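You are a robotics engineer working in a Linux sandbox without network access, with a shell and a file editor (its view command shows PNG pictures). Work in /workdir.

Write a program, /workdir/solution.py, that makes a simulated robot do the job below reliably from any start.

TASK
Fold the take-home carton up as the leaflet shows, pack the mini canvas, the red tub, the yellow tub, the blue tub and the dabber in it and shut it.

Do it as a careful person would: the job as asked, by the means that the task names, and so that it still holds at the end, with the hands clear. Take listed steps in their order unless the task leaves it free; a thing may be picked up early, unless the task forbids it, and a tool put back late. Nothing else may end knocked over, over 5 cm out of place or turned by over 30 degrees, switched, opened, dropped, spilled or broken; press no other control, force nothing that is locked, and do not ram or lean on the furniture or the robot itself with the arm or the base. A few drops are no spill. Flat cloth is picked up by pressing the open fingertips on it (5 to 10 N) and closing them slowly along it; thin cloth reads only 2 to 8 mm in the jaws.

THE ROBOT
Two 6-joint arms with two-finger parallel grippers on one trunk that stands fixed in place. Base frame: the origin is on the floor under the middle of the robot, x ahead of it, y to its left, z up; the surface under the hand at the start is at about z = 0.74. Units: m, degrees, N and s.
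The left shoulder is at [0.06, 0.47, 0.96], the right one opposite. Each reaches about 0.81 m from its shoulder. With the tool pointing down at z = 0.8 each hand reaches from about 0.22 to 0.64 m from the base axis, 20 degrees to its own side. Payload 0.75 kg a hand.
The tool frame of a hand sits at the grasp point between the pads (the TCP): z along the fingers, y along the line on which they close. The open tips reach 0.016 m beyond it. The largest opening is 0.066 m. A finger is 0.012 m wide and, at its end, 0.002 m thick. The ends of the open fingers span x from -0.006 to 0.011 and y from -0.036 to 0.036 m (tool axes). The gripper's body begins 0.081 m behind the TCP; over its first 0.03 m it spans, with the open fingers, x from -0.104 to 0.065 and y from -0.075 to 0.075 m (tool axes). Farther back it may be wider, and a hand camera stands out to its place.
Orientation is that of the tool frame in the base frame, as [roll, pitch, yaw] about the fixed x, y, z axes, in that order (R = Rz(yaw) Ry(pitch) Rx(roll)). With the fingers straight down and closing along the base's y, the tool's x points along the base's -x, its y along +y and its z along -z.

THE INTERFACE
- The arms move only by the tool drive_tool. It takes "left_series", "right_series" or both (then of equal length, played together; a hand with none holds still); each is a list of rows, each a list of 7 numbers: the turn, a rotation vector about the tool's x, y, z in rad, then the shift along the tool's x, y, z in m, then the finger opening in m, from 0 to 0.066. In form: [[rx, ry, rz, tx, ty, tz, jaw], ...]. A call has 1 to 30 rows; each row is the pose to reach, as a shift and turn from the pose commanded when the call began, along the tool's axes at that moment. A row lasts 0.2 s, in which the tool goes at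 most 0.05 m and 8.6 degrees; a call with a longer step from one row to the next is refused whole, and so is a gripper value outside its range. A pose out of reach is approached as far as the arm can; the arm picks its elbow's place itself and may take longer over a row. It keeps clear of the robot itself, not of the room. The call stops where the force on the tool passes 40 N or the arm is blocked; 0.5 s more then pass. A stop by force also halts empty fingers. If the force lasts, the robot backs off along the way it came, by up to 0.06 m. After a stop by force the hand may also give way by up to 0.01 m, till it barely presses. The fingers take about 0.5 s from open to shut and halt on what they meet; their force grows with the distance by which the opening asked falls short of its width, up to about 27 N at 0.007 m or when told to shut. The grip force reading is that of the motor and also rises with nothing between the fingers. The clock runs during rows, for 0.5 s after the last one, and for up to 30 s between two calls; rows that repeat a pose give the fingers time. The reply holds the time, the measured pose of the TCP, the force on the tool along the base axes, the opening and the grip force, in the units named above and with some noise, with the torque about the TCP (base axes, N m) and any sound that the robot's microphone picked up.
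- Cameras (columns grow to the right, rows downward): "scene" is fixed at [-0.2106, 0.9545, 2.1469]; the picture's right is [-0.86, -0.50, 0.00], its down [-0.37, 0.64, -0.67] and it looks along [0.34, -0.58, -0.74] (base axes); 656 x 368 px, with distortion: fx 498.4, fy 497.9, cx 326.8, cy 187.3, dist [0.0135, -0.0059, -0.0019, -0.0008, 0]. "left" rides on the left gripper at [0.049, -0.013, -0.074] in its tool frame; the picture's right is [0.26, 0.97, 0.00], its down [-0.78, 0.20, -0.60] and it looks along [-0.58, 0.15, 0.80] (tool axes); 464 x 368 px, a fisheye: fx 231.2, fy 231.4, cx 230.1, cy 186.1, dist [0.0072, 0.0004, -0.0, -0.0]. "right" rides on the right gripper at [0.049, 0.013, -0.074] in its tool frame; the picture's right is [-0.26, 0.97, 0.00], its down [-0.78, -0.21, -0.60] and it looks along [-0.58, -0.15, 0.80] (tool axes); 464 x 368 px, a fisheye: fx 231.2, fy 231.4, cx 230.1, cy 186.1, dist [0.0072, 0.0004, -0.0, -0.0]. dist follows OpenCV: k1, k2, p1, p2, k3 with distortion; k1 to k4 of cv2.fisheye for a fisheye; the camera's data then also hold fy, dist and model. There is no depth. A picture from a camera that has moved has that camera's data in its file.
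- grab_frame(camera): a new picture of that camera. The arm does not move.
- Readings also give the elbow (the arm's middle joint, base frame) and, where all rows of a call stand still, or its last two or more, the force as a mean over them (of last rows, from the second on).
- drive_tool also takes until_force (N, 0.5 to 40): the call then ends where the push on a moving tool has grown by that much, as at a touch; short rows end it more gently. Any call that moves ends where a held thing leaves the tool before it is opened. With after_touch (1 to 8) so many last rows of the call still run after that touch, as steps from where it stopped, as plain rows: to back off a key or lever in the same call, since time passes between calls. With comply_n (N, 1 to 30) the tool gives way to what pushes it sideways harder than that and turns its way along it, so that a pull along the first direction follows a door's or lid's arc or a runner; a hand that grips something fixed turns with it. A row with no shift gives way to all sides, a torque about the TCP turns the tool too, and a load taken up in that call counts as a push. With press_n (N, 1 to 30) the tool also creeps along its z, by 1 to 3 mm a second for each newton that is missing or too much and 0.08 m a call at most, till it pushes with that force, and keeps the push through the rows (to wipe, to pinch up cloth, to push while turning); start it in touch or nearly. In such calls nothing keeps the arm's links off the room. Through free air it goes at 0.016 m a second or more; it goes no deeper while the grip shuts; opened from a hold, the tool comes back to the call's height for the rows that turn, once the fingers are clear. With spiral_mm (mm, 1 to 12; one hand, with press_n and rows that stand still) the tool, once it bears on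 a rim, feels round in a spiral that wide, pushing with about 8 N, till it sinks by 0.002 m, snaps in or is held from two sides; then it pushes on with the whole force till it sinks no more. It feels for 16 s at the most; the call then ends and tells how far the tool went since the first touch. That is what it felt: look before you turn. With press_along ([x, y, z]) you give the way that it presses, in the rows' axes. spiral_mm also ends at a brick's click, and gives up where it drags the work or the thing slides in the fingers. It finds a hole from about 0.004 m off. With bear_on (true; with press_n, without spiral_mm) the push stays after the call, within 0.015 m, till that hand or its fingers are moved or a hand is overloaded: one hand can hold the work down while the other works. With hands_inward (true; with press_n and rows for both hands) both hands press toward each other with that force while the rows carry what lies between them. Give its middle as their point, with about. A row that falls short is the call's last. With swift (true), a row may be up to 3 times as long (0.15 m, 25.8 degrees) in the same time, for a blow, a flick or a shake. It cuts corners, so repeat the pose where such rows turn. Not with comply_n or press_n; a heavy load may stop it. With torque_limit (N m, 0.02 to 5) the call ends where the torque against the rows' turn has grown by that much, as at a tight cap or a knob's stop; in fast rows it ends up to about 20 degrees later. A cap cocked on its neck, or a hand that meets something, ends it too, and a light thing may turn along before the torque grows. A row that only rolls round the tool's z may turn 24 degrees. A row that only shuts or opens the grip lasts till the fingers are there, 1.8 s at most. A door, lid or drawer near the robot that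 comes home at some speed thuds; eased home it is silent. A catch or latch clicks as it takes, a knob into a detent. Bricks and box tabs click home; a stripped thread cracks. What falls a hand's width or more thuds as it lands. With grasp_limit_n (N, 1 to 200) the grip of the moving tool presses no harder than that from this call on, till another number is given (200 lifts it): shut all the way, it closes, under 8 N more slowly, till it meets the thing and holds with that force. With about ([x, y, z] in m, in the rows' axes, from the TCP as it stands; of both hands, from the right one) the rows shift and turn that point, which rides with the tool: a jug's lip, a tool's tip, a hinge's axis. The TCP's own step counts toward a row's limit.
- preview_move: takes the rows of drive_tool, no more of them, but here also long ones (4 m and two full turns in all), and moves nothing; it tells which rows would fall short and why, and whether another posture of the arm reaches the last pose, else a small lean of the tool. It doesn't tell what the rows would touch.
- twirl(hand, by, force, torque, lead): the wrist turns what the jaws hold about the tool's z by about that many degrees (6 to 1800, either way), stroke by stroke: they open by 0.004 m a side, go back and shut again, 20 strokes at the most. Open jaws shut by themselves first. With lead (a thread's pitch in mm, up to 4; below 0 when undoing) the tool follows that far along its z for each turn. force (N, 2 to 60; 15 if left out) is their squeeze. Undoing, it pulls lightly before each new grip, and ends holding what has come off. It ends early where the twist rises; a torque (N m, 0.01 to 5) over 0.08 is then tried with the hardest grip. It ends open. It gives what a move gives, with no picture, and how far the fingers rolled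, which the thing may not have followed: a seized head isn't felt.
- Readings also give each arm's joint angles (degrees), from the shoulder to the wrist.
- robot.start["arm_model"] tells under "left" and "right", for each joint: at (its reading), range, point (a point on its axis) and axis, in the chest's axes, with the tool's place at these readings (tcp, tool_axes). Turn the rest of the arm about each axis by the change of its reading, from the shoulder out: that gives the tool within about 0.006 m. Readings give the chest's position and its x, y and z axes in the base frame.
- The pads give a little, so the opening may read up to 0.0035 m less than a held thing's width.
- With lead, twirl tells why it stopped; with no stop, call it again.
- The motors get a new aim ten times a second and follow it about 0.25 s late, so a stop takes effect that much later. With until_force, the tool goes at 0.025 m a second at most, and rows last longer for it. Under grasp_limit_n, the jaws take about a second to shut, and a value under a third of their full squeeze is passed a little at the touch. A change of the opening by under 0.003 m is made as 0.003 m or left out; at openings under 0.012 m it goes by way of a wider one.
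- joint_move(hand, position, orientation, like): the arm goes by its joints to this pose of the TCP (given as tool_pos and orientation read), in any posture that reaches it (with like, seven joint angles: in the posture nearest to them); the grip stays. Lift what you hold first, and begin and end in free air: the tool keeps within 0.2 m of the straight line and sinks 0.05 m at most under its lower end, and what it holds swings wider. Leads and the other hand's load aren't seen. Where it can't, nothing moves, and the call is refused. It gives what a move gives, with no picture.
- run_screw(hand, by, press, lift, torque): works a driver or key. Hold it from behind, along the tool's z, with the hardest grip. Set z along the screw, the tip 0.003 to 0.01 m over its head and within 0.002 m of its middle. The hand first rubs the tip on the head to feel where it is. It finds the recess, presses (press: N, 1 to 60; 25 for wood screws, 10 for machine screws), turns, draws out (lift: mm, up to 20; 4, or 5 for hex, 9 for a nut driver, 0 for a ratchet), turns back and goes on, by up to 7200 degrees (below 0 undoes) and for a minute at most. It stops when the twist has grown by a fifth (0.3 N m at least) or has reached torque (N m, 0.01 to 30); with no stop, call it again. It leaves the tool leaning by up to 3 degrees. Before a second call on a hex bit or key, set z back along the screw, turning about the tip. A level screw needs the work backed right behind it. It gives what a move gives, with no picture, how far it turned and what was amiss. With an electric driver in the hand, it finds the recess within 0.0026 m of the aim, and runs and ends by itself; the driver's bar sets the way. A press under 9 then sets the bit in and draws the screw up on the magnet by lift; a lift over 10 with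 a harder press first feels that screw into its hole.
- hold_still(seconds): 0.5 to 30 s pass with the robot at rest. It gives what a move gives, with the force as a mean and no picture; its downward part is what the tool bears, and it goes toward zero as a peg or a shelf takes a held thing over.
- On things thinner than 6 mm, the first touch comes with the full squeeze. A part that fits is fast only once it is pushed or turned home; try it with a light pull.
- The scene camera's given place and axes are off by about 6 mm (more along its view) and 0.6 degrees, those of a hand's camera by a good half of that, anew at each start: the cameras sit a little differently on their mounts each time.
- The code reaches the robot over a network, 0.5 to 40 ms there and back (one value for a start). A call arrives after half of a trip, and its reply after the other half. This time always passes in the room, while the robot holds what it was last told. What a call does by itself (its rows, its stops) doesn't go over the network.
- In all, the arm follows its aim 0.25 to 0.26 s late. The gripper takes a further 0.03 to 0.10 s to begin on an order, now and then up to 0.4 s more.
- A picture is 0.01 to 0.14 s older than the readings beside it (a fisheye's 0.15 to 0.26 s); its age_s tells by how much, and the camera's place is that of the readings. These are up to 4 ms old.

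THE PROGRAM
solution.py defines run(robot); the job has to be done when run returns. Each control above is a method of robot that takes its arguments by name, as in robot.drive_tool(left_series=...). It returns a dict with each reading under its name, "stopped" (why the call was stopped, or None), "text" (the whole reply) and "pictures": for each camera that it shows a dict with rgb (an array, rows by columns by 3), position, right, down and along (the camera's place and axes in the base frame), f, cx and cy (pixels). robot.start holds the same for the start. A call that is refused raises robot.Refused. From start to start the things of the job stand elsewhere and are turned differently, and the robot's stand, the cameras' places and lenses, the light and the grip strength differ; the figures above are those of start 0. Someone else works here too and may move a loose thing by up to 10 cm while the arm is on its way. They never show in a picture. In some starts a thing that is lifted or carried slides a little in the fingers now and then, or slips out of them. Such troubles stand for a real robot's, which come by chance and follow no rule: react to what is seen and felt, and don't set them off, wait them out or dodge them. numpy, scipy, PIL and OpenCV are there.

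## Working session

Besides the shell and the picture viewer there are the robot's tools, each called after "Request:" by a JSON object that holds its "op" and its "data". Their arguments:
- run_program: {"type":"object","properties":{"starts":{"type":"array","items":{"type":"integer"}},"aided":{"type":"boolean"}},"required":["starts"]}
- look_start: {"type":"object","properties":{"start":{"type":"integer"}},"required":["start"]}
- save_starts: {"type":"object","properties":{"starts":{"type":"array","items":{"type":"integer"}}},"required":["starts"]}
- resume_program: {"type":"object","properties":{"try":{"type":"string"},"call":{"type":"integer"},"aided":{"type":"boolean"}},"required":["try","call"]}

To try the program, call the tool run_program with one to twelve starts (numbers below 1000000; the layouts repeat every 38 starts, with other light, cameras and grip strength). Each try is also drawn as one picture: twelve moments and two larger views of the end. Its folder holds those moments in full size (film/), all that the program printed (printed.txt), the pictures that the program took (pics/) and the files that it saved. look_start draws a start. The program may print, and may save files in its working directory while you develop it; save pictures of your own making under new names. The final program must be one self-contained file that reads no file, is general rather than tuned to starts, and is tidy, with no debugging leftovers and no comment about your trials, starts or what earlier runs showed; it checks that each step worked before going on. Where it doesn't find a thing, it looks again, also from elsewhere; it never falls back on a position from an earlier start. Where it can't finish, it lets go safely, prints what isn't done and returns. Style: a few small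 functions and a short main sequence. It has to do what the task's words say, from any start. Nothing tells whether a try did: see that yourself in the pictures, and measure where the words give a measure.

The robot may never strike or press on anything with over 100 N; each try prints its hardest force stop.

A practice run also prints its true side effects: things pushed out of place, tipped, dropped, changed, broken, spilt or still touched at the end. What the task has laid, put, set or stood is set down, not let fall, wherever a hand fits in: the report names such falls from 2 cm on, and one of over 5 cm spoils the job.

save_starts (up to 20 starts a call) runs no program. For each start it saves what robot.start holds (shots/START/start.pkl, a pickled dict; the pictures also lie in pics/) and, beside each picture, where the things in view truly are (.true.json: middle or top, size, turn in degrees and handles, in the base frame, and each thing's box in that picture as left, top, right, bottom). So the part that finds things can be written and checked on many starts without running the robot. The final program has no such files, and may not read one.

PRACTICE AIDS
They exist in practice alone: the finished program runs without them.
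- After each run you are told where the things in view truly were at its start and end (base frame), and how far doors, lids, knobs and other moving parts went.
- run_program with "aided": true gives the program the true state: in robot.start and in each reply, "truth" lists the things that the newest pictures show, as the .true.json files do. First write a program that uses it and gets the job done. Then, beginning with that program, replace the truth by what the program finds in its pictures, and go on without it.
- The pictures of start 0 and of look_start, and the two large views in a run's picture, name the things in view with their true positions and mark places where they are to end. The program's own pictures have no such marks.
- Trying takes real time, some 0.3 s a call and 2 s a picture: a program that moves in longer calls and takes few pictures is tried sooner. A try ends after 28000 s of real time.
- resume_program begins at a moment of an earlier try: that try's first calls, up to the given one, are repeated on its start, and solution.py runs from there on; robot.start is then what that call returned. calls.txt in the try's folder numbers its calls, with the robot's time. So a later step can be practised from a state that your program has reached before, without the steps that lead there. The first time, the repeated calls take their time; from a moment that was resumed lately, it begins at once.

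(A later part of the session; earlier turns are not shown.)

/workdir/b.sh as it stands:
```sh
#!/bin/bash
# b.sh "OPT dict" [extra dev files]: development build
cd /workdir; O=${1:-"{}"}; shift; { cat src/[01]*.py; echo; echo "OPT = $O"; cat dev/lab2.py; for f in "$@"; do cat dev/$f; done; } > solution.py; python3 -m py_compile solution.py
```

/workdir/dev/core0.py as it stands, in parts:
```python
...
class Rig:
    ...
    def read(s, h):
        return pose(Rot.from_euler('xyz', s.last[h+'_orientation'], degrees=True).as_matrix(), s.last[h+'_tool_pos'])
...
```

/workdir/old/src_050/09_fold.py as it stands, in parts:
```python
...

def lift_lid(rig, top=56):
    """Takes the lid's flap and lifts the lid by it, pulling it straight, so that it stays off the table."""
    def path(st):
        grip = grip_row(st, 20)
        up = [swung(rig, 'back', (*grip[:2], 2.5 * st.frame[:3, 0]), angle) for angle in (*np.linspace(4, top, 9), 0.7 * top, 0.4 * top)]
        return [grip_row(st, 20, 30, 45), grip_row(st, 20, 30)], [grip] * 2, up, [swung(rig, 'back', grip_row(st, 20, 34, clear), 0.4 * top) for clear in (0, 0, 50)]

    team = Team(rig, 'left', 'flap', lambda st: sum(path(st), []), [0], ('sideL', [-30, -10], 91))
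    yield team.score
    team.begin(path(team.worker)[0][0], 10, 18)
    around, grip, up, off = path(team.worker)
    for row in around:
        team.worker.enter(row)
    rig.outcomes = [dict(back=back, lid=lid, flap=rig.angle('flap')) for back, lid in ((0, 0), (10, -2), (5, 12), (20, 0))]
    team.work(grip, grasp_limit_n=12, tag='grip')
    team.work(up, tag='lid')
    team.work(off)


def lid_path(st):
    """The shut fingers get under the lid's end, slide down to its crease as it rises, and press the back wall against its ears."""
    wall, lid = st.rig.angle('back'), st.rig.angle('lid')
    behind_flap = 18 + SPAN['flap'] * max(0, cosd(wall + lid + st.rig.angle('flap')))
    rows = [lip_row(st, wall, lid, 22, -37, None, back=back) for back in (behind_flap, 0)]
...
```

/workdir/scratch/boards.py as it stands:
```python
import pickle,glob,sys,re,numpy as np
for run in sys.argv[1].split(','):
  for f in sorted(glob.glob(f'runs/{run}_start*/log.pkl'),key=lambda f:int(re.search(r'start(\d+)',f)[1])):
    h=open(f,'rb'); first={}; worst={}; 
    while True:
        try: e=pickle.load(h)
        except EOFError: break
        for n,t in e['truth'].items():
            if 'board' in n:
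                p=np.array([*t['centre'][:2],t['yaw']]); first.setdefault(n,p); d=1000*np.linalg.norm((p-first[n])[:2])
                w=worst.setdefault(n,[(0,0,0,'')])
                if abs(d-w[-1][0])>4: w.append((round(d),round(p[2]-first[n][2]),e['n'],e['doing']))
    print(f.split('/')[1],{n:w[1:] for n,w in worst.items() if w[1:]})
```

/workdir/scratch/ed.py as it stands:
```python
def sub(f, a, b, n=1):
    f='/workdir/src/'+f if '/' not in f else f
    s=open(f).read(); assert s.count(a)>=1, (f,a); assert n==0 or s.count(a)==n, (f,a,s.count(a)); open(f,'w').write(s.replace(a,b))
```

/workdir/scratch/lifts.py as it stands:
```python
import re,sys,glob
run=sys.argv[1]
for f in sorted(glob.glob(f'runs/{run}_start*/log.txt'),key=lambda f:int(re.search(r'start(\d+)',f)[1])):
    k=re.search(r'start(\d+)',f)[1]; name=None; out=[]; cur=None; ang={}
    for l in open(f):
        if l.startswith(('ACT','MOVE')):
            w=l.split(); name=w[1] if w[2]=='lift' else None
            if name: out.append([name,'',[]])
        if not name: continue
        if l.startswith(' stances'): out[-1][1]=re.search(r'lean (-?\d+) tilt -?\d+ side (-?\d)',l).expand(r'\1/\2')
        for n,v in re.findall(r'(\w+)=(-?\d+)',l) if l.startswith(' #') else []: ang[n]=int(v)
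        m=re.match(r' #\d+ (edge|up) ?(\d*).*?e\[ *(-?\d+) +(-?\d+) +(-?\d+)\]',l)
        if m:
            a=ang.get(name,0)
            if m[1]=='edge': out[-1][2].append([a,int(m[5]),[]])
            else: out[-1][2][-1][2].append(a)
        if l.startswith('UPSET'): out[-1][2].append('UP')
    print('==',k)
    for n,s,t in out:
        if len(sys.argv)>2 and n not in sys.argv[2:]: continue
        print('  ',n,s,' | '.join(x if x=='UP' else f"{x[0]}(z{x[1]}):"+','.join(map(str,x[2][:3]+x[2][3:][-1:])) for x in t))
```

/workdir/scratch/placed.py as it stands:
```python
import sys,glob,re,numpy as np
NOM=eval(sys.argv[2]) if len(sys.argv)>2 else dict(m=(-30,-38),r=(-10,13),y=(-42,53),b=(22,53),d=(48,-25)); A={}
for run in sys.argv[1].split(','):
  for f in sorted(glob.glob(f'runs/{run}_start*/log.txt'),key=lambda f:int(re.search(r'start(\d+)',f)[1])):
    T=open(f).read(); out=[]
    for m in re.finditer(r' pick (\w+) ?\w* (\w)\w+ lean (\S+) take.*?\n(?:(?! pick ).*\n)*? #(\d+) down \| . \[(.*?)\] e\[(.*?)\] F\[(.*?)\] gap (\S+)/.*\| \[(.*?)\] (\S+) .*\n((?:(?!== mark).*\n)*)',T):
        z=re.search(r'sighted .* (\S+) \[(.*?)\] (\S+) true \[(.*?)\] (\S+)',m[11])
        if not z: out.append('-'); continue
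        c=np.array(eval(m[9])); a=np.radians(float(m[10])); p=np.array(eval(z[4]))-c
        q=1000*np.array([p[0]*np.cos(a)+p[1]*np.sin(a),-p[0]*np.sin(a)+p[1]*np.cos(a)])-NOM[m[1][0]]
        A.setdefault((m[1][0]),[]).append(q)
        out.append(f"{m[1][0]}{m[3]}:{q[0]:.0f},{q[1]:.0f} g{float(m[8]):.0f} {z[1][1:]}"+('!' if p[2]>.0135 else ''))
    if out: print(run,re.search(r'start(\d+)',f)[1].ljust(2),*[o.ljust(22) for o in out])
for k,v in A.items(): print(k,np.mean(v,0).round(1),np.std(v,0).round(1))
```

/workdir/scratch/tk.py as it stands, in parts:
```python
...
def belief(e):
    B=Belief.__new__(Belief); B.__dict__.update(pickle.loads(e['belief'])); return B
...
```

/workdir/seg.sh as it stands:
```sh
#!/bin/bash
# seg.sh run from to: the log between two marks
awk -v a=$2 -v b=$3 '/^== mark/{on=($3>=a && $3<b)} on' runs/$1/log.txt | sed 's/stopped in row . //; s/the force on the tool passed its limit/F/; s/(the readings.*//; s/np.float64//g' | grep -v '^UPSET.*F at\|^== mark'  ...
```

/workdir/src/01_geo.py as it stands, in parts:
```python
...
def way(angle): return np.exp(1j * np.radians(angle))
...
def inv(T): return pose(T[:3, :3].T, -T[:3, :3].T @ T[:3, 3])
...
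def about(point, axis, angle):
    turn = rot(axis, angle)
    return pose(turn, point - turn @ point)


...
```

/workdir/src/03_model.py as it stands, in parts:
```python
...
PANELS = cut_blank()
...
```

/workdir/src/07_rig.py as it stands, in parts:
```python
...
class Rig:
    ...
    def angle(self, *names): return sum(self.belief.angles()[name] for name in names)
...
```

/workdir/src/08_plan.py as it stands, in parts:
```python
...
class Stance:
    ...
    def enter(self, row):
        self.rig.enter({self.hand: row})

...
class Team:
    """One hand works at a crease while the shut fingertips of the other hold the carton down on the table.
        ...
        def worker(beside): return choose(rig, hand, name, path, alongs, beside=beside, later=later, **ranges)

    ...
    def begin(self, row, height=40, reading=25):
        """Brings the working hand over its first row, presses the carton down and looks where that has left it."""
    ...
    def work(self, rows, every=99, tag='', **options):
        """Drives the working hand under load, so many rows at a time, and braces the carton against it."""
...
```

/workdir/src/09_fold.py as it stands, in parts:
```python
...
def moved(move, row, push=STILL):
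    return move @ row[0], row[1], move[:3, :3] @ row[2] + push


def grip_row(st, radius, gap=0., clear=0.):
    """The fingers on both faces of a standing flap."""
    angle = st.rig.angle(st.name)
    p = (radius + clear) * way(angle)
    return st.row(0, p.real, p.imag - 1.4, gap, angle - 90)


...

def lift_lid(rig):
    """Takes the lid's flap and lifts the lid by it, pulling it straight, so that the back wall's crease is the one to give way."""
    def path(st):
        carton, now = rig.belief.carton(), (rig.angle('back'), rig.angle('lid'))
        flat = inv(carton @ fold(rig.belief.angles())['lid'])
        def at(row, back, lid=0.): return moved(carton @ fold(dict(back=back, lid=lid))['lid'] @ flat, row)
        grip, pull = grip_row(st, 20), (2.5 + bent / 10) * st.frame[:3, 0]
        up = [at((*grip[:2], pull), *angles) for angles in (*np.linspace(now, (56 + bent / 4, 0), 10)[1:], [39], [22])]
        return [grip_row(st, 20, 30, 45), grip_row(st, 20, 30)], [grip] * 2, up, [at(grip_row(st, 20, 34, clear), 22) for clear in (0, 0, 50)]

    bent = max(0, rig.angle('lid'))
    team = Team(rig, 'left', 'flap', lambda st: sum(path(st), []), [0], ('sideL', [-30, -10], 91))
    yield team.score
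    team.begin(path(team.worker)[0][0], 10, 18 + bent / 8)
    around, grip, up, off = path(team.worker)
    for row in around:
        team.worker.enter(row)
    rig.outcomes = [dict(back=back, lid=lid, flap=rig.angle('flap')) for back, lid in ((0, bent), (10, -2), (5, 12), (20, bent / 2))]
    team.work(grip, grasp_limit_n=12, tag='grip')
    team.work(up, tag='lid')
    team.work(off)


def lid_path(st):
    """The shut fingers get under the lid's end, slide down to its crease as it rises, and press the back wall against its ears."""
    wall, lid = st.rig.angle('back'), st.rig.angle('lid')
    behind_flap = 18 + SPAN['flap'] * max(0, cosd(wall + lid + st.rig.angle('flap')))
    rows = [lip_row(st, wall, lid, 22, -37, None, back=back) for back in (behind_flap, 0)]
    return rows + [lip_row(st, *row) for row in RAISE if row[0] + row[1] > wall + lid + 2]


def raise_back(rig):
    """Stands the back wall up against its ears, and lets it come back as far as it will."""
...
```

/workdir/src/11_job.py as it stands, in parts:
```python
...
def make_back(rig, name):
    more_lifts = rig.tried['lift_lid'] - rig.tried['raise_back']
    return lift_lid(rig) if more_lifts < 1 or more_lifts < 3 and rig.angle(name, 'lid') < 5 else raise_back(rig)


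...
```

```bash
cd /workdir; W=200 ./seg.sh 055_start45 0 9999 | grep -v "sighted\|#.*\(low\|down\)" | head -70
```

```text
 here 0.7; (0,0,0) 0.7 (-1,0,0) 0.7 (-1,-1,0) -0.2 (-1,0,-1) 0.6 (-1,0,1) -2.2 (-1,1,0) 2.7 (0,1,0) 1.1 (-1,1,-1) 5.9
MOVE carry [ 0.365 -0.065] -10
 stances sideL l along 45 lean 8 tilt 0 side -1 score 13.9;
 see 645 l 0.77 0.77x171 inner-4 lid-4
 see 653 lr 0.82 0.81x218 0.82x257 top+4 mm+9
  -> 653 t=817 [ 0.368 -0.068] -9
ACT back lift_lid 5.8
 stances flap l along 0 lean -18 tilt 0 side -1 score 5.8; sideL r along -30 lean 0 tilt 0 side 1 score 14.4;
 see 656 lr 0.85 0.88x208 0.85x392 top+4 flap+4 mm+7
 see 659 l 0.83 0.83x195 top+4 flap+5 mm+7
 #664 grip /1 | l [5 268 150] e[-0 0 3] F[5 -5 0] gap 2.2/14 | hold 23 | lid=38 flap=71 | [0.361, -0.064, 0.741] -9.0 0
 #665 lid /1 | l [1 316 103] e[-4 7 -6] F[8 -12 -6] gap 3.8/14 | hold 21 | lid=11 flap=64 | [0.361, -0.063, 0.741] -9.0 0
 see 670 lr 0.82 0.87x218 0.82x473 top+4 mm+10
  -> 670 t=839 [ 0.36  -0.065] -10 lid=25(nan) flap=62(64)
ACT back raise_back 5.2
 stances back l along 0 lean 0 tilt 0 side 1 score 13.8; sideL r along -30 lean -30 tilt 0 side -1 score 5.2;
 see 673 lr 0.80 0.79x246 0.80x382 inner-4 mm+8
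 see 677 l 0.70 0.70x241 inner-4 mm+8
 #680 raise /0 | l [-1 187 187] e[-1 -1 -1] F[0 2 -5] gap 0.0/26 | hold 17 | lid=63 | [0.356, -0.056, 0.741] -10.0 0
 #681 raise /0 | l [2 106 77] e[2 -0 3] F[-0 3 6] gap 0.0/26 | hold 14 | back=17 lid=106 wingL=102 wingR=103 | [0.356, -0.056, 0.741] -10.0 0
 #682 raise /1 | l [0 95 71] e[0 -1 0] F[-5 6 3] gap 0.0/26 | hold 16 | back=20 lid=113 | [0.356, -0.056, 0.741] -10.0 0
 see 688 lr 0.77 0.76x120 0.77x292 inner-4 mm+11
  -> 688 t=867 [ 0.362 -0.062] -11 back=36(nan)
DONE 2 867
ACT lid shut 11.5
 stances front r along 0 lean -8 tilt 0 side -1 score 11.5; back l along 0 lean 0 tilt 0 side 1 score 14.9;
 see 691 rl 0.76 0.75x269 0.76x389 inner-5 lid-35 mm+10
WRONG 691 {'lid': -35}
 #696 swing | l [-2 133 198] e[-2 -0 -0] F[-9 4 1] gap 0.0/24 | hold 3 | lid=81 wingL=95 wingR=96 | [0.353, -0.054, 0.741] -10.0 0
 #697 swing | l [-1 86 82] e[-1 -9 11] F[-6 6 8] gap 0.0/24 | hold 2 | lid=127 flap=67 wingL=112 wingR=112 | [0.368, 0.049, 0.741] -9.0 0
 #698 swing | l [-4 61 98] e[-4 -25 28] F[5 -9 22] gap 60.8/0 | hold 2 | wingL=116 wingR=116 | [0.364, 0.035, 0.741] -10.0 0
UPSET 699 the lid is blocked
 see 706 lr 0.41 0.41x314 0.24x124 top+6 inner-6 back+30 lid-54 bearL-6 mm+86
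 see 709 lr 0.34 0.34x51 0.25x44 top+6 inner-5 back+21 lid-50 bearL-6 bearR-6 mm+91
 see 712 lr 0.84 0.82x282 0.84x434 top+7 inner-4 lid-14 flap+6
  -> 712 t=894 [0.37  0.038] -9 top=91(84) back=27(nan) lid=58(73) flap=73(67)
ACT lid shut 12.1
 stances front r along 0 lean -18 tilt 0 side -1 score 12.1; back l along 0 lean 8 tilt 0 side 1 score 13.3;
 see 715 rl 0.73 0.72x252 0.73x330 top+7 inner-4 back+12 lid-14 flap+7
 #720 swing | l [-1 128 73] e[4 5 2] F[-5 6 3] gap 63.5/0 | hold 8 | top=84 inner=95 back=35 lid=87 bearL=150 wingL=97 bearR=149 | [0.367, 0.038, 0.742] -9.0 0
 #721 swing | l [4 98 51] e[8 22 -6] F[-10 17 12] gap 64.6/3 | hold 13 | front=90 back=17 lid=127 bearL=168 wingL=102 bearR=168 | [0.372, 0.03, 0.741] -9.0 0
 #722 swing | l [7 95 51] e[11 21 -2] F[-10 20 14] gap 64.8/3 | hold 13 | back=19 | [0.374, 0.028, 0.741] -9.0 0
 see 725 lr 0.43 0.29x21 0.44x156 top+7 inner-4 back+72 lid-66 flap+7 bearL-71 wingL-6 bearR-71 wingR-4 mm+43
 see 725 lr 0.56 0.35x34 0.56x199 top+7 inner-4 back+72 lid-47 flap+6 bearL-71 wingL-6 bearR-71 wingR-4 mm+8
WRONG 725 {'back': 72, 'lid': -47, 'bearL': -71, 'bearR': -71}
 #726 off | l [-16 104 90] e[-11 -13  2] F[8 -3 -4] gap 63.9/0 | back=17 lid=88 bearL=105 wingL=96 bearR=104 wingR=97 | [0.334, -0.04, 0.741] -10.0 0
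 see 729 lr 0.57 0.54x34 0.57x295 top+6 inner-5 back+34 lid-45 flap+8 mm+30
WRONG 729 {'back': 34, 'lid': -45, 'mm': 30}
  -> 729 t=912 [ 0.35  -0.015] -11 top=90(84) back=50(15) lid=33(78) flap=75(67)
ACT lid shut 13.8
 stances front r along 0 lean -8 tilt 0 side -1 score 13.8; back l along 0 lean -8 tilt 0 side 1 score 13.8;
 see 732 rl 0.49 0.49x322 0.45x72 top+6 inner-5 lid-42 flap+8 sideL+4 mm+27
 see 732 rl 0.68 0.68x294 0.44x65 top+6 inner-5 lid-42 flap+8 mm+9
WRONG 732 {'lid': -42}
 #737 swing | l [6 108 77] e[1 1 2] F[-1 3 6] gap 0.0/26 | hold 6 | lid=104 bearL=148 wingL=101 bearR=146 | [0.334, -0.041, 0.741] -10.0 0
 #738 swing | l [1 65 88] e[-4 0 -5] F[-2 2 -5] gap 0.0/26 | hold 5 | back=29 lid=112 bearL=167 bearR=166 | [0.333, -0.04, 0.741] -10.0 0
 #739 swing | l [8 76 70] e[3 -1 9] F[-9 9 17] gap 62.6/0 | hold 6 | back=18 lid=127 bearL=169 bearR=169 | [0.335, -0.042, 0.742] -11.0 0
 #740 swing | l [7 68 70] e[2 -5 16] F[-13 11 24] gap 62.5/0 | hold 6 | back=28 bearL=172 bearR=172 | [0.336, -0.042, 0.741] -11.0 0
UPSET 741 the lid is blocked
 see 748 lr 0.79 0.73x120 0.79x204 top+6 inner-6 back+27 lid-31 flap+11 mm+8
WRONG 748 {'back': 27, 'lid': -31}
  -> 748 t=934 [ 0.332 -0.034] -11 back=42(15) lid=44(76) flap=78(67)
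ACT lid shut 12.0
 stances front r along 0 lean -18 tilt 0 side -1 score 12.0; back l along 0 lean 0 tilt 0 side 1 score 14.2;
 see 751 rl 0.80 0.79x253 0.80x318 top+6 inner-6 back+24 lid-29 flap+9
WRONG 751 {'back': 24, 'lid': -29}
 #756 swing | l [1 124 69] e[1 2 -5] F[-6 8 3] gap 63.5/0 | hold 8 | back=32 lid=90 bearL=152 wingL=99 bearR=150 | [0.335, -0.044, 0.741] -10.0 0
 #757 swing | l [4 91 59] e[4 12 -3] F[-10 15 12] gap 63.9/0 | hold 9 | back=23 lid=127 bearL=171 wingL=101 bearR=171 | [0.337, -0.047, 0.741] -10.0 0
 #758 swing | l [10 88 55] e[10 15 2] F[-12 21 19] gap 64.3/2 | hold 12 | back=17 | [0.342, -0.052, 0.741] -11.0 0
 see 761 lr 0.48 0.52x57 0.48x203 top+6 inner-6 back+72 lid-46 flap+7 bearL-69 wingL-7 bearR-69 mm+29
```

```bash
cd /workdir; cat > scratch/e.py <<'E'
import sys,re; sys.path.insert(0,'scratch')
from ed import sub
t=open('src/09_fold.py').read()
a=t.index('def lift_lid'); b=t.index('def lid_path')
t=t[:a]+'''def lift_lid(rig, top=56):
    """Takes the lid's flap and lifts the lid by it, pulling it straight, so that the back wall's crease is the one that gives way."""
    def path(st):
        grip, carton = grip_row(st, 20), rig.belief.carton()
        def swung(row, angle): return moved(carton @ about(*PANELS['back'][1:3], angle) @ inv(carton), row)
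        return ([grip_row(st, 20, 30, 45), grip_row(st, 20, 30)], [grip] * 2,
                [swung((*grip[:2], 2.5 * st.frame[:3, 0]), angle) for angle in (*np.linspace(4, top, 9), 0.7 * top, 0.4 * top)],
                [swung(grip_row(st, 20, 34, clear), 0.4 * top) for clear in (0, 0, 50)])

    team = Team(rig, 'left', 'flap', lambda st: sum(path(st), []), [0], ('sideL', [-30, -10], 91))
    yield team.score
    team.begin(path(team.worker)[0][0], 10, 18)
    around, grip, up, off = path(team.worker)
    for row in around:
        team.worker.enter(row)
    rig.outcomes = [dict(back=back, lid=lid, flap=rig.angle('flap')) for back, lid in ((0, 0), (10, -2), (5, 12), (20, 0))]
    team.work(grip, grasp_limit_n=12, tag='grip')
    team.work(up, tag='lid')
    rig.tried['held'] += team.arm.gap > 0.001
    team.work(off)


'''+t[b:]
open('src/09_fold.py','w').write(t)
sub('11_job.py', '''    more_lifts = rig.tried['lift_lid'] - rig.tried['raise_back']
    return lift_lid(rig) if more_lifts < 1 or more_lifts < 3 and rig.angle(name, 'lid') < 5 else raise_back(rig)
''', '''    flat = rig.angle(name, 'lid') < 5
    return lift_lid(rig) if rig.tried['held'] < 1 + flat * (1 + rig.tried['raise_back']) else raise_back(rig)
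''')
E
python3 scratch/e.py; grep -h "#.* lid /" runs/04[5-9]_*/log.txt runs/050_*/log.txt | grep -o "gap [0-9.]*" | sort | uniq -c | sort -k3 -n | tr '\n' ' '; python3 scratch/placed.py 050 "dict(m=(-35,-39),r=(1,19),y=(-42,57),b=(43,57),d=(48,-28))"; python3 scratch/boards.py 050; python3 scratch/lifts.py 050 | cut -c1-200 | tail -14
```

```text
      1 gap 0.0       4 gap 2.2       1 gap 2.3       5 gap 2.4 050 38 m0:0,8 g49 .67         r-27:0,8 g35 .52       y0:-4,6 g35 .49        b-15:4,-0 g35 .53      d0:0,-3 g16 .67       
050 40 m0:-6,-3 g49 .64       r-27:1,1 g35 .54       y-15:2,6 g35 .48       b-15:-3,6 g35 .49      d0:-1,-4 g16 .65      
050 41 m15:-6,4 g50 .64       r-27:3,18 g34 .52      y-15:0,6 g35 .45       b-15:2,-1 g35 .55      d15:-6,-2 g16 .63     
050 42 m0:-1,4 g50 .69        r-27:1,4 g35 .54       y-15:-1,6 g35 .47      b-27:1,9 g34 .51       d15:-0,7 g16 .64      
050 43 m0:-3,4 g50 .67        r-27:-2,7 g35 .54      y0:-5,1 g33 .51        b-27:-2,10 g32 .47     d0:-2,5 g16 .60       
050 45 m0:-5,2 g49 .64        r-27:4,7 g35 .51       y-15:-5,-9 g35 .48     b-15:7,7 g35 .49       d0:0,-1 g16 .64       
050 46 m0:-2,8 g50 .68        r-27:2,4 g35 .54       y-15:-1,2 g35 .43      b-15:-0,5 g35 .52      d0:1,-4 g16 .69       
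050 50 m0:5,-10 g50 .69       r-27:1,1 g35 .54       y-15:-2,4 g35 .43      b-27:-4,4 g35 .52      d0:-0,3 g16 .63       
050 52 m0:9,-8 g50 .66        r-27:-5,-3 g35 .54     y-15:-4,1 g35 .42      b-27:9,-4 g35 .52      d0:0,-5 g16 .54       
050 53 m0:7,4 g50 .69         r-27:-1,20 g32 .48     y-15:1,5 g34 .39       b-15:4,1 g35 .50       d0:6,-1 g16 .52       
050 57 m0:3,-9 g50 .67        r-27:-0,-1 g35 .55     y-15:4,2 g35 .42       b-27:2,2 g35 .53       d0:-0,-5 g16 .64      
m [0.2 0.4] [5.  6.2]
r [0.2 6. ] [2.3 7. ]
y [-1.4  2.8] [2.9 4.1]
b [1.7 3.4] [3.8 4.1]
d [-0.3 -0.9] [2.5 4. ]
050_start38 {}
050_start40 {'canvas board': [(4, 2, 160, 'fold_ear'), (10, 4, 702, 'search')], 'tub board': [(9, -5, 702, 'search')]}
050_start41 {}
050_start42 {}
050_start43 {'tub board': [(14, 2, 506, 'carry')], 'canvas board': [(33, -1, 306, 'crease_lip'), (15, -2, 643, 'search')]}
050_start45 {'canvas board': [(8, 5, 187, 'fold_ear')]}
050_start46 {'canvas board': [(4, 2, 172, 'fold_ear')]}
050_start50 {'canvas board': [(10, -2, 575, 'search')]}
050_start51 {'tub board': [(20, -2, 34, 'slide')]}
050_start52 {}
050_start53 {'canvas board': [(4, -1, 155, 'fold_ear'), (10, 0, 632, 'search')], 'tub board': [(4, -1, 672, 'pick'), (13, -2, 700, 'pick')]}
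050_start57 {}
   sideR 0/1 0(z1):15,2 | 2(z1):18,38,41 | 20(z3):27,43,59,99
   sideL 0/-1 0(z-2):18,40,48 | 21(z1):29,48,57,94
   front 0/-1 0(z0):8,14,14 | 1(z-6):5,16,31,84
   wingR 0/-1 0(z0):17,36,45 | 20(z1):29,47,62,98
   wingL 0/1 0(z-3):11,26,40,44 | UP
   wingL 16/1 20(z0):20,26,48,84
   flap 0/1 0(z1):2,13,26,31 | 9(z-1):9,21,31,84
== 57
   sideR 0/1 0(z1):16,33,40 | 18(z3):26,42,58,98
   sideL 0/-1 0(z-2):18,36,48 | 22(z1):32,48,57,93
   front 0/-1 0(z-1):8,21,3 | 3(z-1):12,27,34 | 11(z-1):18,30,45,90
   wingR 0/-1 0(z2):19,12 | 14(z3):28,39,55,92
   wingL 0/1 0(z2):14,29,44 | 17(z3):25,38,52,90
   flap 0/1 0(z4):0 | 0(z0):18,38,45 | 12(z-1):21,44,71,90
```

```bash
cd /workdir; ./b.sh "dict(log=1,until=2200)"
```

```text
(no output)
```

Request:
{"op": "run_program", "data": {"starts": [77,82,85,86,87,89,92,93,94,95,83,81], "aided": true}}

```text
start 77: the program ran to its end; ended at 1081 s after 877 calls; force stops 4, the hardest at 41 N; side effects: none; picture: runs/056_start77/film.png
truly, at the start (base frame, m): take-home carton middle [0.439, -0.062, 0.741], turned 16.0 degrees; mini canvas middle [0.466, -0.38, 0.754], turned 76.0 degrees; take-home carton inside top [0.439, -0.06, 0.743], turned 16.0 degrees; red tub middle [0.318, 0.373, 0.756], turned -61.0 degrees; yellow tub middle [0.381, 0.409, 0.756], turned -21.0 degrees; blue tub middle [0.443, 0.444, 0.756], turned 19.0 degrees; dabber middle [0.576, -0.412, 0.754], turned 166.0 degrees; take-home carton lid middle [0.376, 0.166, 0.741], turned to 0.0 degrees (shut 90.0, open 0.0); take-home carton lid flap middle [0.346, 0.273, 0.741], turned to 0.0 degrees (shut 90.0, open 0.0); take-home carton left side middle [0.328, -0.093, 0.741], turned to 0.0 degrees (shut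 90.0, open 0.0); take-home carton left lid wing middle [0.273, 0.141, 0.741], turned to 0.0 degrees (shut 90.0, open 0.0); take-home carton right lid wing middle [0.477, 0.197, 0.741], turned to 0.0 degrees (shut 90.0, open 0.0); take-home carton back wall middle [0.407, 0.055, 0.741], turned to -0.0 degrees (shut 90.0, open 0.0); take-home carton left front ear middle [0.361, -0.211, 0.741], turned to -0.0 degrees (shut 90.0, open 0.0); take-home carton left back ear middle [0.296, 0.023, 0.741], turned to 0.0 degrees (shut 90.0, open 0.0); take-home carton front wall middle [0.472, -0.178, 0.741], turned to -0.0 degrees (shut 90.0, open 0.0)
truly, at the end (base frame, m): take-home carton inside top [0.413, -0.086, 0.743], turned 2.0 degrees; tub board middle [0.384, 0.42, 0.749], turned -61.0 degrees; take-home carton wall top middle [0.415, -0.181, 0.79], turned to 79.4 degrees (shut 90.0, open 0.0); take-home carton front wall middle [0.416, -0.184, 0.766], turned to 89.5 degrees (shut 90.0, open 0.0); take-home carton inner wall middle [0.415, -0.177, 0.767], turned to 99.6 degrees (shut 90.0, open 0.0); take-home carton lid flap middle [0.415, -0.173, 0.767], turned to 86.5 degrees (shut 90.0, open 0.0); canvas board middle [0.524, -0.394, 0.749], turned 76.0 degrees; take-home carton left side middle [0.321, -0.09, 0.766], turned to 89.5 degrees (shut 90.0, open 0.0); take-home carton left lid wing middle [0.328, -0.086, 0.769], turned to 95.9 degrees (shut 90.0, open 0.0); take-home carton lid middle [0.413, -0.08, 0.788], turned to 93.3 degrees (shut 90.0, open 0.0); take-home carton right side middle [0.504, -0.085, 0.766], turned to 89.5 degrees (shut 90.0, open 0.0); take-home carton left back ear middle [0.345, 0.004, 0.766], turned to 90.6 degrees (shut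 90.0, open 0.0); take-home carton back wall middle [0.41, 0.01, 0.766], turned to 87.5 degrees (shut 90.0, open 0.0)
truly, parts that move: take-home carton lid turns from 90 (shut) to 0 (open) degrees: 0 at the start, -1.3 to 93.3 on the way, 93.3 at the end; take-home carton lid flap turns from 90 (shut) to 0 (open) degrees: 0 at the start, 0 to 129.7 on the way, 86.5 at the end; take-home carton left side turns from 90 (shut) to 0 (open) degrees: 0 at the start, 0 to 140.7 on the way, 89.5 at the end; take-home carton left lid wing turns from 90 (shut) to 0 (open) degrees: 0 at the start, 0 to 172 on the way, 95.9 at the end; take-home carton right lid wing turns from 90 (shut) to 0 (open) degrees: 0 at the start, 0 to 172 on the way, 95.9 at the end; take-home carton back wall turns from 90 (shut) to 0 (open) degrees: -0 at the start, -0.9 to 90.7 on the way, 87.5 at the end; take-home carton left front ear turns from 90 (shut) to 0 (open) degrees: -0 at the start, -13 to 138 on the way, 89.6 at the end; take-home carton left back ear turns from 90 (shut) to 0 (open) degrees: 0 at the start, -12.9 to 172 on the way, 90.6 at the end

start 82: the program ran to its end; ended at 1068 s after 811 calls; force stops 2, the hardest at 40 N; side effects: none; picture: runs/056_start82/film.png
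truly, at the start (base frame, m): take-home carton middle [0.449, -0.066, 0.741], turned -17.0 degrees; mini canvas middle [0.516, -0.457, 0.754], turned 175.0 degrees; take-home carton inside top [0.449, -0.064, 0.743], turned -17.0 degrees; red tub middle [0.5, 0.515, 0.756], turned 167.0 degrees; yellow tub middle [0.483, 0.445, 0.756], turned -153.0 degrees; blue tub middle [0.467, 0.375, 0.756], turned -113.0 degrees; dabber middle [0.531, -0.343, 0.754], turned -95.0 degrees; take-home carton left lid wing middle [0.419, 0.194, 0.741], turned to 0.0 degrees (shut 90.0, open 0.0); take-home carton left front ear middle [0.302, -0.149, 0.741], turned to -0.0 degrees (shut 90.0, open 0.0); take-home carton left back ear middle [0.374, 0.083, 0.741], turned to 0.0 degrees (shut 90.0, open 0.0); take-home carton front wall middle [0.413, -0.181, 0.741], turned to -0.0 degrees (shut 90.0, open 0.0); take-home carton wall top middle [0.405, -0.208, 0.741], turned to -0.0 degrees (shut 90.0, open 0.0); take-home carton left side middle [0.338, -0.032, 0.741], turned to 0.0 degrees (shut 90.0, open 0.0); take-home carton inner wall middle [0.397, -0.233, 0.741], turned to 0.0 degrees (shut 90.0, open 0.0); take-home carton lid middle [0.519, 0.16, 0.741], turned to 0.0 degrees (shut 90.0, open 0.0); take-home carton lid flap middle [0.552, 0.266, 0.741], turned to 0.0 degrees (shut 90.0, open 0.0)
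truly, at the end (base frame, m): take-home carton middle [0.395, -0.099, 0.741], turned -1.0 degrees; take-home carton inside top [0.395, -0.097, 0.743], turned -1.0 degrees; take-home carton wall top middle [0.394, -0.192, 0.79], turned to 86.9 degrees (shut 90.0, open 0.0); take-home carton front wall middle [0.394, -0.195, 0.766], turned to 89.4 degrees (shut 90.0, open 0.0); take-home carton inner wall middle [0.394, -0.188, 0.766], turned to 92.2 degrees (shut 90.0, open 0.0); canvas board middle [0.522, -0.398, 0.749], turned 175.0 degrees; tub board middle [0.512, 0.427, 0.749], turned 178.0 degrees; take-home carton left side middle [0.303, -0.098, 0.766], turned to 89.6 degrees (shut 90.0, open 0.0); take-home carton lid middle [0.395, -0.092, 0.786], turned to 93.6 degrees (shut 90.0, open 0.0); take-home carton left lid wing middle [0.309, -0.094, 0.767], turned to 94.9 degrees (shut 90.0, open 0.0); take-home carton right side middle [0.486, -0.1, 0.766], turned to 89.6 degrees (shut 90.0, open 0.0); take-home carton left back ear middle [0.331, -0.005, 0.766], turned to 91.5 degrees (shut 90.0, open 0.0); take-home carton back wall middle [0.396, -0.001, 0.766], turned to 88.5 degrees (shut 90.0, open 0.0)
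truly, parts that move: take-home carton left lid wing turns from 90 (shut) to 0 (open) degrees: 0 at the start, 0 to 172 on the way, 94.9 at the end; take-home carton left front ear turns from 90 (shut) to 0 (open) degrees: -0 at the start, -9.4 to 138.9 on the way, 89.6 at the end; take-home carton left back ear turns from 90 (shut) to 0 (open) degrees: 0 at the start, -9.4 to 172 on the way, 91.5 at the end; take-home carton front wall turns from 90 (shut) to 0 (open) degrees: -0 at the start, -0 to 94.6 on the way, 89.4 at the end; take-home carton wall top turns from 90 (shut) to 0 (open) degrees: -0 at the start, -0.3 to 97.9 on the way, 86.9 at the end; take-home carton left side turns from 90 (shut) to 0 (open) degrees: 0 at the start, -0.2 to 139 on the way, 89.6 at the end; take-home carton inner wall turns from 90 (shut) to 0 (open) degrees: 0 at the start, -0.2 to 109.1 on the way, 92.2 at the end; take-home carton lid turns from 90 (shut) to 0 (open) degrees: 0 at the start, -2 to 94.2 on the way, 93.6 at the end

start 85: the program ran to its end; ended at 871 s after 689 calls; force stops 0; side effects: none; picture: runs/056_start85/film.png
truly, at the start (base frame, m): take-home carton middle [0.422, -0.07, 0.741], turned 35.0 degrees; mini canvas middle [0.543, -0.386, 0.754], turned -89.0 degrees; take-home carton inside top [0.421, -0.069, 0.743], turned 35.0 degrees; red tub middle [0.356, 0.432, 0.756], turned -88.0 degrees; yellow tub middle [0.428, 0.434, 0.756], turned -48.0 degrees; blue tub middle [0.5, 0.437, 0.756], turned -8.0 degrees; dabber middle [0.427, -0.383, 0.754], turned 1.0 degrees; take-home carton left side middle [0.327, -0.136, 0.741], turned to 0.0 degrees (shut 90.0, open 0.0); take-home carton left back ear middle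 [0.258, -0.037, 0.741], turned to 0.0 degrees (shut 90.0, open 0.0); take-home carton left front ear middle [0.397, -0.236, 0.741], turned to 0.0 degrees (shut 90.0, open 0.0); take-home carton back wall middle [0.353, 0.029, 0.741], turned to -0.0 degrees (shut 90.0, open 0.0); take-home carton front wall middle [0.491, -0.169, 0.741], turned to -0.0 degrees (shut 90.0, open 0.0); take-home carton wall top middle [0.506, -0.191, 0.741], turned to -0.0 degrees (shut 90.0, open 0.0); take-home carton lid middle [0.287, 0.124, 0.741], turned to -0.0 degrees (shut 90.0, open 0.0); take-home carton right lid wing middle [0.372, 0.187, 0.741], turned to 0.0 degrees (shut 90.0, open 0.0); take-home carton inner wall middle [0.522, -0.214, 0.741], turned to -0.0 degrees (shut 90.0, open 0.0)
truly, at the end (base frame, m): take-home carton middle [0.378, -0.088, 0.741], turned -1.0 degrees; take-home carton inside top [0.378, -0.086, 0.743], turned -1.0 degrees; take-home carton wall top middle [0.376, -0.181, 0.79], turned to 83.0 degrees (shut 90.0, open 0.0); take-home carton front wall middle [0.376, -0.185, 0.766], turned to 89.4 degrees (shut 90.0, open 0.0); take-home carton lid flap middle [0.376, -0.173, 0.773], turned to 87.7 degrees (shut 90.0, open 0.0); take-home carton inner wall middle [0.376, -0.177, 0.767], turned to 96.1 degrees (shut 90.0, open 0.0); tub board middle [0.436, 0.443, 0.749], turned -88.0 degrees; canvas board middle [0.482, -0.387, 0.749], turned -89.0 degrees; take-home carton lid middle [0.378, -0.081, 0.791], turned to 91.7 degrees (shut 90.0, open 0.0); take-home carton left lid wing middle [0.293, -0.082, 0.772], turned to 95.1 degrees (shut 90.0, open 0.0); take-home carton left side middle [0.286, -0.086, 0.766], turned to 89.1 degrees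 (shut 90.0, open 0.0); take-home carton right side middle [0.47, -0.089, 0.766], turned to 89.1 degrees (shut 90.0, open 0.0); take-home carton left back ear middle [0.315, 0.007, 0.766], turned to 89.5 degrees (shut 90.0, open 0.0); take-home carton back wall middle [0.38, 0.01, 0.766], turned to 87.3 degrees (shut 90.0, open 0.0)
truly, parts that move: take-home carton left side turns from 90 (shut) to 0 (open) degrees: 0 at the start, 0 to 141.7 on the way, 89.1 at the end; take-home carton left back ear turns from 90 (shut) to 0 (open) degrees: 0 at the start, -15 to 172 on the way, 89.5 at the end; take-home carton left front ear turns from 90 (shut) to 0 (open) degrees: 0 at the start, -15 to 138.2 on the way, 89.6 at the end; take-home carton back wall turns from 90 (shut) to 0 (open) degrees: -0 at the start, -0.7 to 90.8 on the way, 87.3 at the end; take-home carton front wall turns from 90 (shut) to 0 (open) degrees: -0 at the start, -0 to 91.1 on the way, 89.4 at the end; take-home carton wall top turns from 90 (shut) to 0 (open) degrees: -0 at the start, -1.4 to 105 on the way, 83 at the end; take-home carton lid turns from 90 (shut) to 0 (open) degrees: -0 at the start, -1.9 to 91.7 on the way, 91.7 at the end; take-home carton right lid wing turns from 90 (shut) to 0 (open) degrees: 0 at the start, 0 to 172 on the way, 95.7 at the end

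start 86: the program ran to its end; ended at 952 s after 761 calls; force stops 0; side effects: none; picture: runs/056_start86/film.png
truly, at the start (base frame, m): take-home carton middle [0.393, -0.104, 0.741], turned 13.0 degrees; mini canvas middle [0.592, -0.386, 0.754], turned -63.0 degrees; take-home carton inside top [0.392, -0.102, 0.743], turned 13.0 degrees; red tub middle [0.482, 0.366, 0.756], turned -94.0 degrees; yellow tub middle [0.553, 0.362, 0.756], turned -54.0 degrees; blue tub middle [0.625, 0.357, 0.756], turned -14.0 degrees; dabber middle [0.488, -0.434, 0.754], turned 27.0 degrees; take-home carton front wall middle [0.421, -0.221, 0.741], turned to -0.0 degrees (shut 90.0, open 0.0); take-home carton wall top middle [0.427, -0.248, 0.741], turned to -0.0 degrees (shut 90.0, open 0.0); take-home carton left front ear middle [0.309, -0.25, 0.741], turned to -0.0 degrees (shut 90.0, open 0.0); take-home carton left side middle [0.28, -0.131, 0.741], turned to 0.0 degrees (shut 90.0, open 0.0); take-home carton inner wall middle [0.433, -0.274, 0.741], turned to 0.0 degrees (shut 90.0, open 0.0); take-home carton lid middle [0.338, 0.126, 0.741], turned to -0.0 degrees (shut 90.0, open 0.0); take-home carton right front ear middle [0.533, -0.196, 0.741], turned to -0.0 degrees (shut 90.0, open 0.0); take-home carton right side middle [0.505, -0.077, 0.741], turned to 0.0 degrees (shut 90.0, open 0.0); take-home carton back wall middle [0.364, 0.014, 0.741], turned to -0.0 degrees (shut 90.0, open 0.0)
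truly, at the end (base frame, m): take-home carton inside top [0.395, -0.083, 0.743], turned 2.0 degrees; take-home carton wall top middle [0.398, -0.178, 0.79], turned to 83.2 degrees (shut 90.0, open 0.0); take-home carton front wall middle [0.398, -0.181, 0.766], turned to 89.4 degrees (shut 90.0, open 0.0); take-home carton inner wall middle [0.398, -0.174, 0.767], turned to 95.9 degrees (shut 90.0, open 0.0); take-home carton lid flap middle [0.398, -0.169, 0.766], turned to 86.2 degrees (shut 90.0, open 0.0); take-home carton left side middle [0.303, -0.087, 0.766], turned to 89.5 degrees (shut 90.0, open 0.0); canvas board middle [0.545, -0.411, 0.749], turned -63.0 degrees; take-home carton left lid wing middle [0.31, -0.083, 0.769], turned to 95.4 degrees (shut 90.0, open 0.0); take-home carton lid middle [0.395, -0.077, 0.788], turned to 93.5 degrees (shut 90.0, open 0.0); tub board middle [0.562, 0.369, 0.749], turned -94.0 degrees; take-home carton right side middle [0.487, -0.081, 0.766], turned to 89.5 degrees (shut 90.0, open 0.0); take-home carton left back ear middle [0.327, 0.006, 0.766], turned to 90.5 degrees (shut 90.0, open 0.0); take-home carton back wall middle [0.392, 0.013, 0.766], turned to 87.5 degrees (shut 90.0, open 0.0)
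truly, parts that move: take-home carton front wall turns from 90 (shut) to 0 (open) degrees: -0 at the start, -0 to 94 on the way, 89.4 at the end; take-home carton wall top turns from 90 (shut) to 0 (open) degrees: -0 at the start, -0 to 110 on the way, 83.2 at the end; take-home carton left front ear turns from 90 (shut) to 0 (open) degrees: -0 at the start, -16.7 to 137.8 on the way, 89.6 at the end; take-home carton left side turns from 90 (shut) to 0 (open) degrees: 0 at the start, 0 to 142.2 on the way, 89.5 at the end; take-home carton inner wall turns from 90 (shut) to 0 (open) degrees: 0 at the start, 0 to 100.1 on the way, 95.9 at the end; take-home carton lid turns from 90 (shut) to 0 (open) degrees: -0 at the start, -0.5 to 93.5 on the way, 93.5 at the end; take-home carton right front ear turns from 90 (shut) to 0 (open) degrees: -0 at the start, -11 to 136.6 on the way, 89.6 at the end; take-home carton right side turns from 90 (shut) to 0 (open) degrees: 0 at the start, 0 to 139.8 on the way, 89.5 at the end

start 87: the program ran to its end; ended at 927 s after 738 calls; force stops 2, the hardest at 46 N; side effects: none; picture: runs/056_start87/film.png
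truly, at the start (base frame, m): take-home carton middle [0.391, -0.121, 0.741], turned 0.0 degrees; mini canvas middle [0.353, -0.409, 0.754], turned 57.0 degrees; take-home carton inside top [0.391, -0.119, 0.743], turned 0.0 degrees; red tub middle [0.39, 0.338, 0.756], turned -98.0 degrees; yellow tub middle [0.461, 0.328, 0.756], turned -58.0 degrees; blue tub middle [0.533, 0.318, 0.756], turned -18.0 degrees; dabber middle [0.446, -0.477, 0.754], turned 147.0 degrees; take-home carton front wall middle [0.392, -0.242, 0.741], turned to -0.0 degrees (shut 90.0, open 0.0); take-home carton wall top middle [0.392, -0.269, 0.741], turned to -0.0 degrees (shut 90.0, open 0.0); take-home carton left side middle [0.276, -0.122, 0.741], turned to 0.0 degrees (shut 90.0, open 0.0); take-home carton left front ear middle [0.277, -0.244, 0.741], turned to -0.0 degrees (shut 90.0, open 0.0); take-home carton inner wall middle [0.393, -0.296, 0.741], turned to 0.0 degrees (shut 90.0, open 0.0); take-home carton right side middle [0.507, -0.12, 0.741], turned to 0.0 degrees (shut 90.0, open 0.0); take-home carton right front ear middle [0.508, -0.242, 0.741], turned to -0.0 degrees (shut 90.0, open 0.0); take-home carton back wall middle [0.39, 0.0, 0.741], turned to -0.0 degrees (shut 90.0, open 0.0); take-home carton left lid wing middle [0.284, 0.118, 0.741], turned to 0.0 degrees (shut 90.0, open 0.0)
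truly, at the end (base frame, m): take-home carton middle [0.384, -0.083, 0.741], turned -1.0 degrees; take-home carton inside top [0.384, -0.081, 0.743], turned -1.0 degrees; take-home carton wall top middle [0.382, -0.176, 0.79], turned to 80.9 degrees (shut 90.0, open 0.0); canvas board middle [0.403, -0.442, 0.749], turned 57.0 degrees; take-home carton left front ear middle [0.319, -0.174, 0.766], turned to 89.6 degrees (shut 90.0, open 0.0); take-home carton front wall middle [0.382, -0.179, 0.766], turned to 89.5 degrees (shut 90.0, open 0.0); tub board middle [0.47, 0.338, 0.749], turned -99.0 degrees; take-home carton inner wall middle [0.382, -0.172, 0.767], turned to 98.1 degrees (shut 90.0, open 0.0); take-home carton lid middle [0.384, -0.076, 0.786], turned to 94.5 degrees (shut 90.0, open 0.0); take-home carton left side middle [0.292, -0.08, 0.766], turned to 89.6 degrees (shut 90.0, open 0.0); take-home carton left lid wing middle [0.299, -0.076, 0.767], turned to 94.7 degrees (shut 90.0, open 0.0); take-home carton right side middle [0.476, -0.085, 0.766], turned to 89.6 degrees (shut 90.0, open 0.0); take-home carton left back ear middle [0.322, 0.012, 0.766], turned to 89.9 degrees (shut 90.0, open 0.0); take-home carton back wall middle [0.387, 0.015, 0.766], turned to 87.6 degrees (shut 90.0, open 0.0)
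truly, parts that move: take-home carton front wall turns from 90 (shut) to 0 (open) degrees: -0 at the start, -0 to 91.9 on the way, 89.5 at the end; take-home carton wall top turns from 90 (shut) to 0 (open) degrees: -0 at the start, -1.6 to 105.9 on the way, 80.9 at the end; take-home carton left side turns from 90 (shut) to 0 (open) degrees: 0 at the start, 0 to 140.7 on the way, 89.6 at the end; take-home carton left front ear turns from 90 (shut) to 0 (open) degrees: -0 at the start, -12.9 to 139.2 on the way, 89.6 at the end; take-home carton inner wall turns from 90 (shut) to 0 (open) degrees: 0 at the start, -1.6 to 109.1 on the way, 98.1 at the end; take-home carton right side turns from 90 (shut) to 0 (open) degrees: 0 at the start, 0 to 138.2 on the way, 89.6 at the end; take-home carton right front ear turns from 90 (shut) to 0 (open) degrees: -0 at the start, -7.6 to 134.7 on the way, 89.6 at the end; take-home carton back wall turns from 90 (shut) to 0 (open) degrees: -0 at the start, -0.3 to 90.7 on the way, 87.6 at the end

start 89: the program ran to its end; ended at 854 s after 682 calls; force stops 1, the hardest at 40 N; side effects: none; picture: runs/056_start89/film.png
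truly, at the start (base frame, m): take-home carton middle [0.433, -0.133, 0.741], turned 15.0 degrees; mini canvas middle [0.462, -0.443, 0.754], turned -117.0 degrees; take-home carton inside top [0.433, -0.131, 0.743], turned 15.0 degrees; red tub middle [0.326, 0.466, 0.756], turned -173.0 degrees; yellow tub middle [0.335, 0.395, 0.756], turned -133.0 degrees; blue tub middle [0.344, 0.323, 0.756], turned -93.0 degrees; dabber middle [0.362, -0.386, 0.754], turned -27.0 degrees; take-home carton lid flap middle [0.344, 0.203, 0.741], turned to 0.0 degrees (shut 90.0, open 0.0); take-home carton lid middle [0.372, 0.096, 0.741], turned to 0.0 degrees (shut 90.0, open 0.0); take-home carton left lid wing middle [0.269, 0.072, 0.741], turned to 0.0 degrees (shut 90.0, open 0.0); take-home carton left side middle [0.321, -0.162, 0.741], turned to 0.0 degrees (shut 90.0, open 0.0); take-home carton right lid wing middle [0.474, 0.126, 0.741], turned to 0.0 degrees (shut 90.0, open 0.0); take-home carton left front ear middle [0.353, -0.281, 0.741], turned to -0.0 degrees (shut 90.0, open 0.0); take-home carton left back ear middle [0.29, -0.046, 0.741], turned to 0.0 degrees (shut 90.0, open 0.0); take-home carton back wall middle [0.402, -0.016, 0.741], turned to -0.0 degrees (shut 90.0, open 0.0); take-home carton front wall middle [0.464, -0.249, 0.741], turned to -0.0 degrees (shut 90.0, open 0.0)
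truly, at the end (base frame, m): take-home carton middle [0.428, -0.079, 0.741], turned 1.0 degrees; mini canvas middle [0.462, -0.443, 0.754], turned -117.0 degrees; take-home carton inside top [0.428, -0.077, 0.743], turned 1.0 degrees; red tub middle [0.333, 0.459, 0.756], turned -170.0 degrees; yellow tub middle [0.346, 0.388, 0.756], turned -130.0 degrees; blue tub middle [0.359, 0.317, 0.756], turned -90.0 degrees; dabber middle [0.362, -0.386, 0.754], turned -27.0 degrees; take-home carton lid flap middle [0.425, 0.173, 0.92], turned to 69.0 degrees (shut 90.0, open 0.0); tub board middle [0.355, 0.382, 0.749], turned -170.0 degrees; canvas board middle [0.409, -0.416, 0.749], turned -117.0 degrees; take-home carton left front ear middle [0.366, -0.173, 0.766], turned to 89.6 degrees (shut 90.0, open 0.0); take-home carton wall top middle [0.429, -0.173, 0.79], turned to 81.2 degrees (shut 90.0, open 0.0); take-home carton left lid wing middle [0.34, 0.107, 0.851], turned to 94.6 degrees (shut 90.0, open 0.0); take-home carton front wall middle [0.429, -0.176, 0.766], turned to 89.5 degrees (shut 90.0, open 0.0); take-home carton inner wall middle [0.429, -0.169, 0.767], turned to 97.8 degrees (shut 90.0, open 0.0); take-home carton lid middle [0.426, 0.12, 0.836], turned to 12.5 degrees (shut 90.0, open 0.0)
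truly, parts that move: take-home carton lid flap turns from 90 (shut) to 0 (open) degrees: 0 at the start, 0 to 121.2 on the way, 69 at the end; take-home carton lid turns from 90 (shut) to 0 (open) degrees: 0 at the start, 0 to 34.6 on the way, 12.5 at the end; take-home carton left lid wing turns from 90 (shut) to 0 (open) degrees: 0 at the start, 0 to 172 on the way, 94.6 at the end; take-home carton left side turns from 90 (shut) to 0 (open) degrees: 0 at the start, 0 to 141.5 on the way, 88.7 at the end; take-home carton right lid wing turns from 90 (shut) to 0 (open) degrees: 0 at the start, 0 to 172 on the way, 95.2 at the end; take-home carton left front ear turns from 90 (shut) to 0 (open) degrees: -0 at the start, -14.5 to 136.7 on the way, 89.6 at the end; take-home carton left back ear turns from 90 (shut) to 0 (open) degrees: 0 at the start, -14.5 to 172 on the way, 95.6 at the end; take-home carton back wall turns from 90 (shut) to 0 (open) degrees: -0 at the start, -0.3 to 86.4 on the way, 86.4 at the end

start 92: the program ran to its end; ended at 871 s after 694 calls; force stops 0; side effects: none; picture: runs/056_start92/film.png
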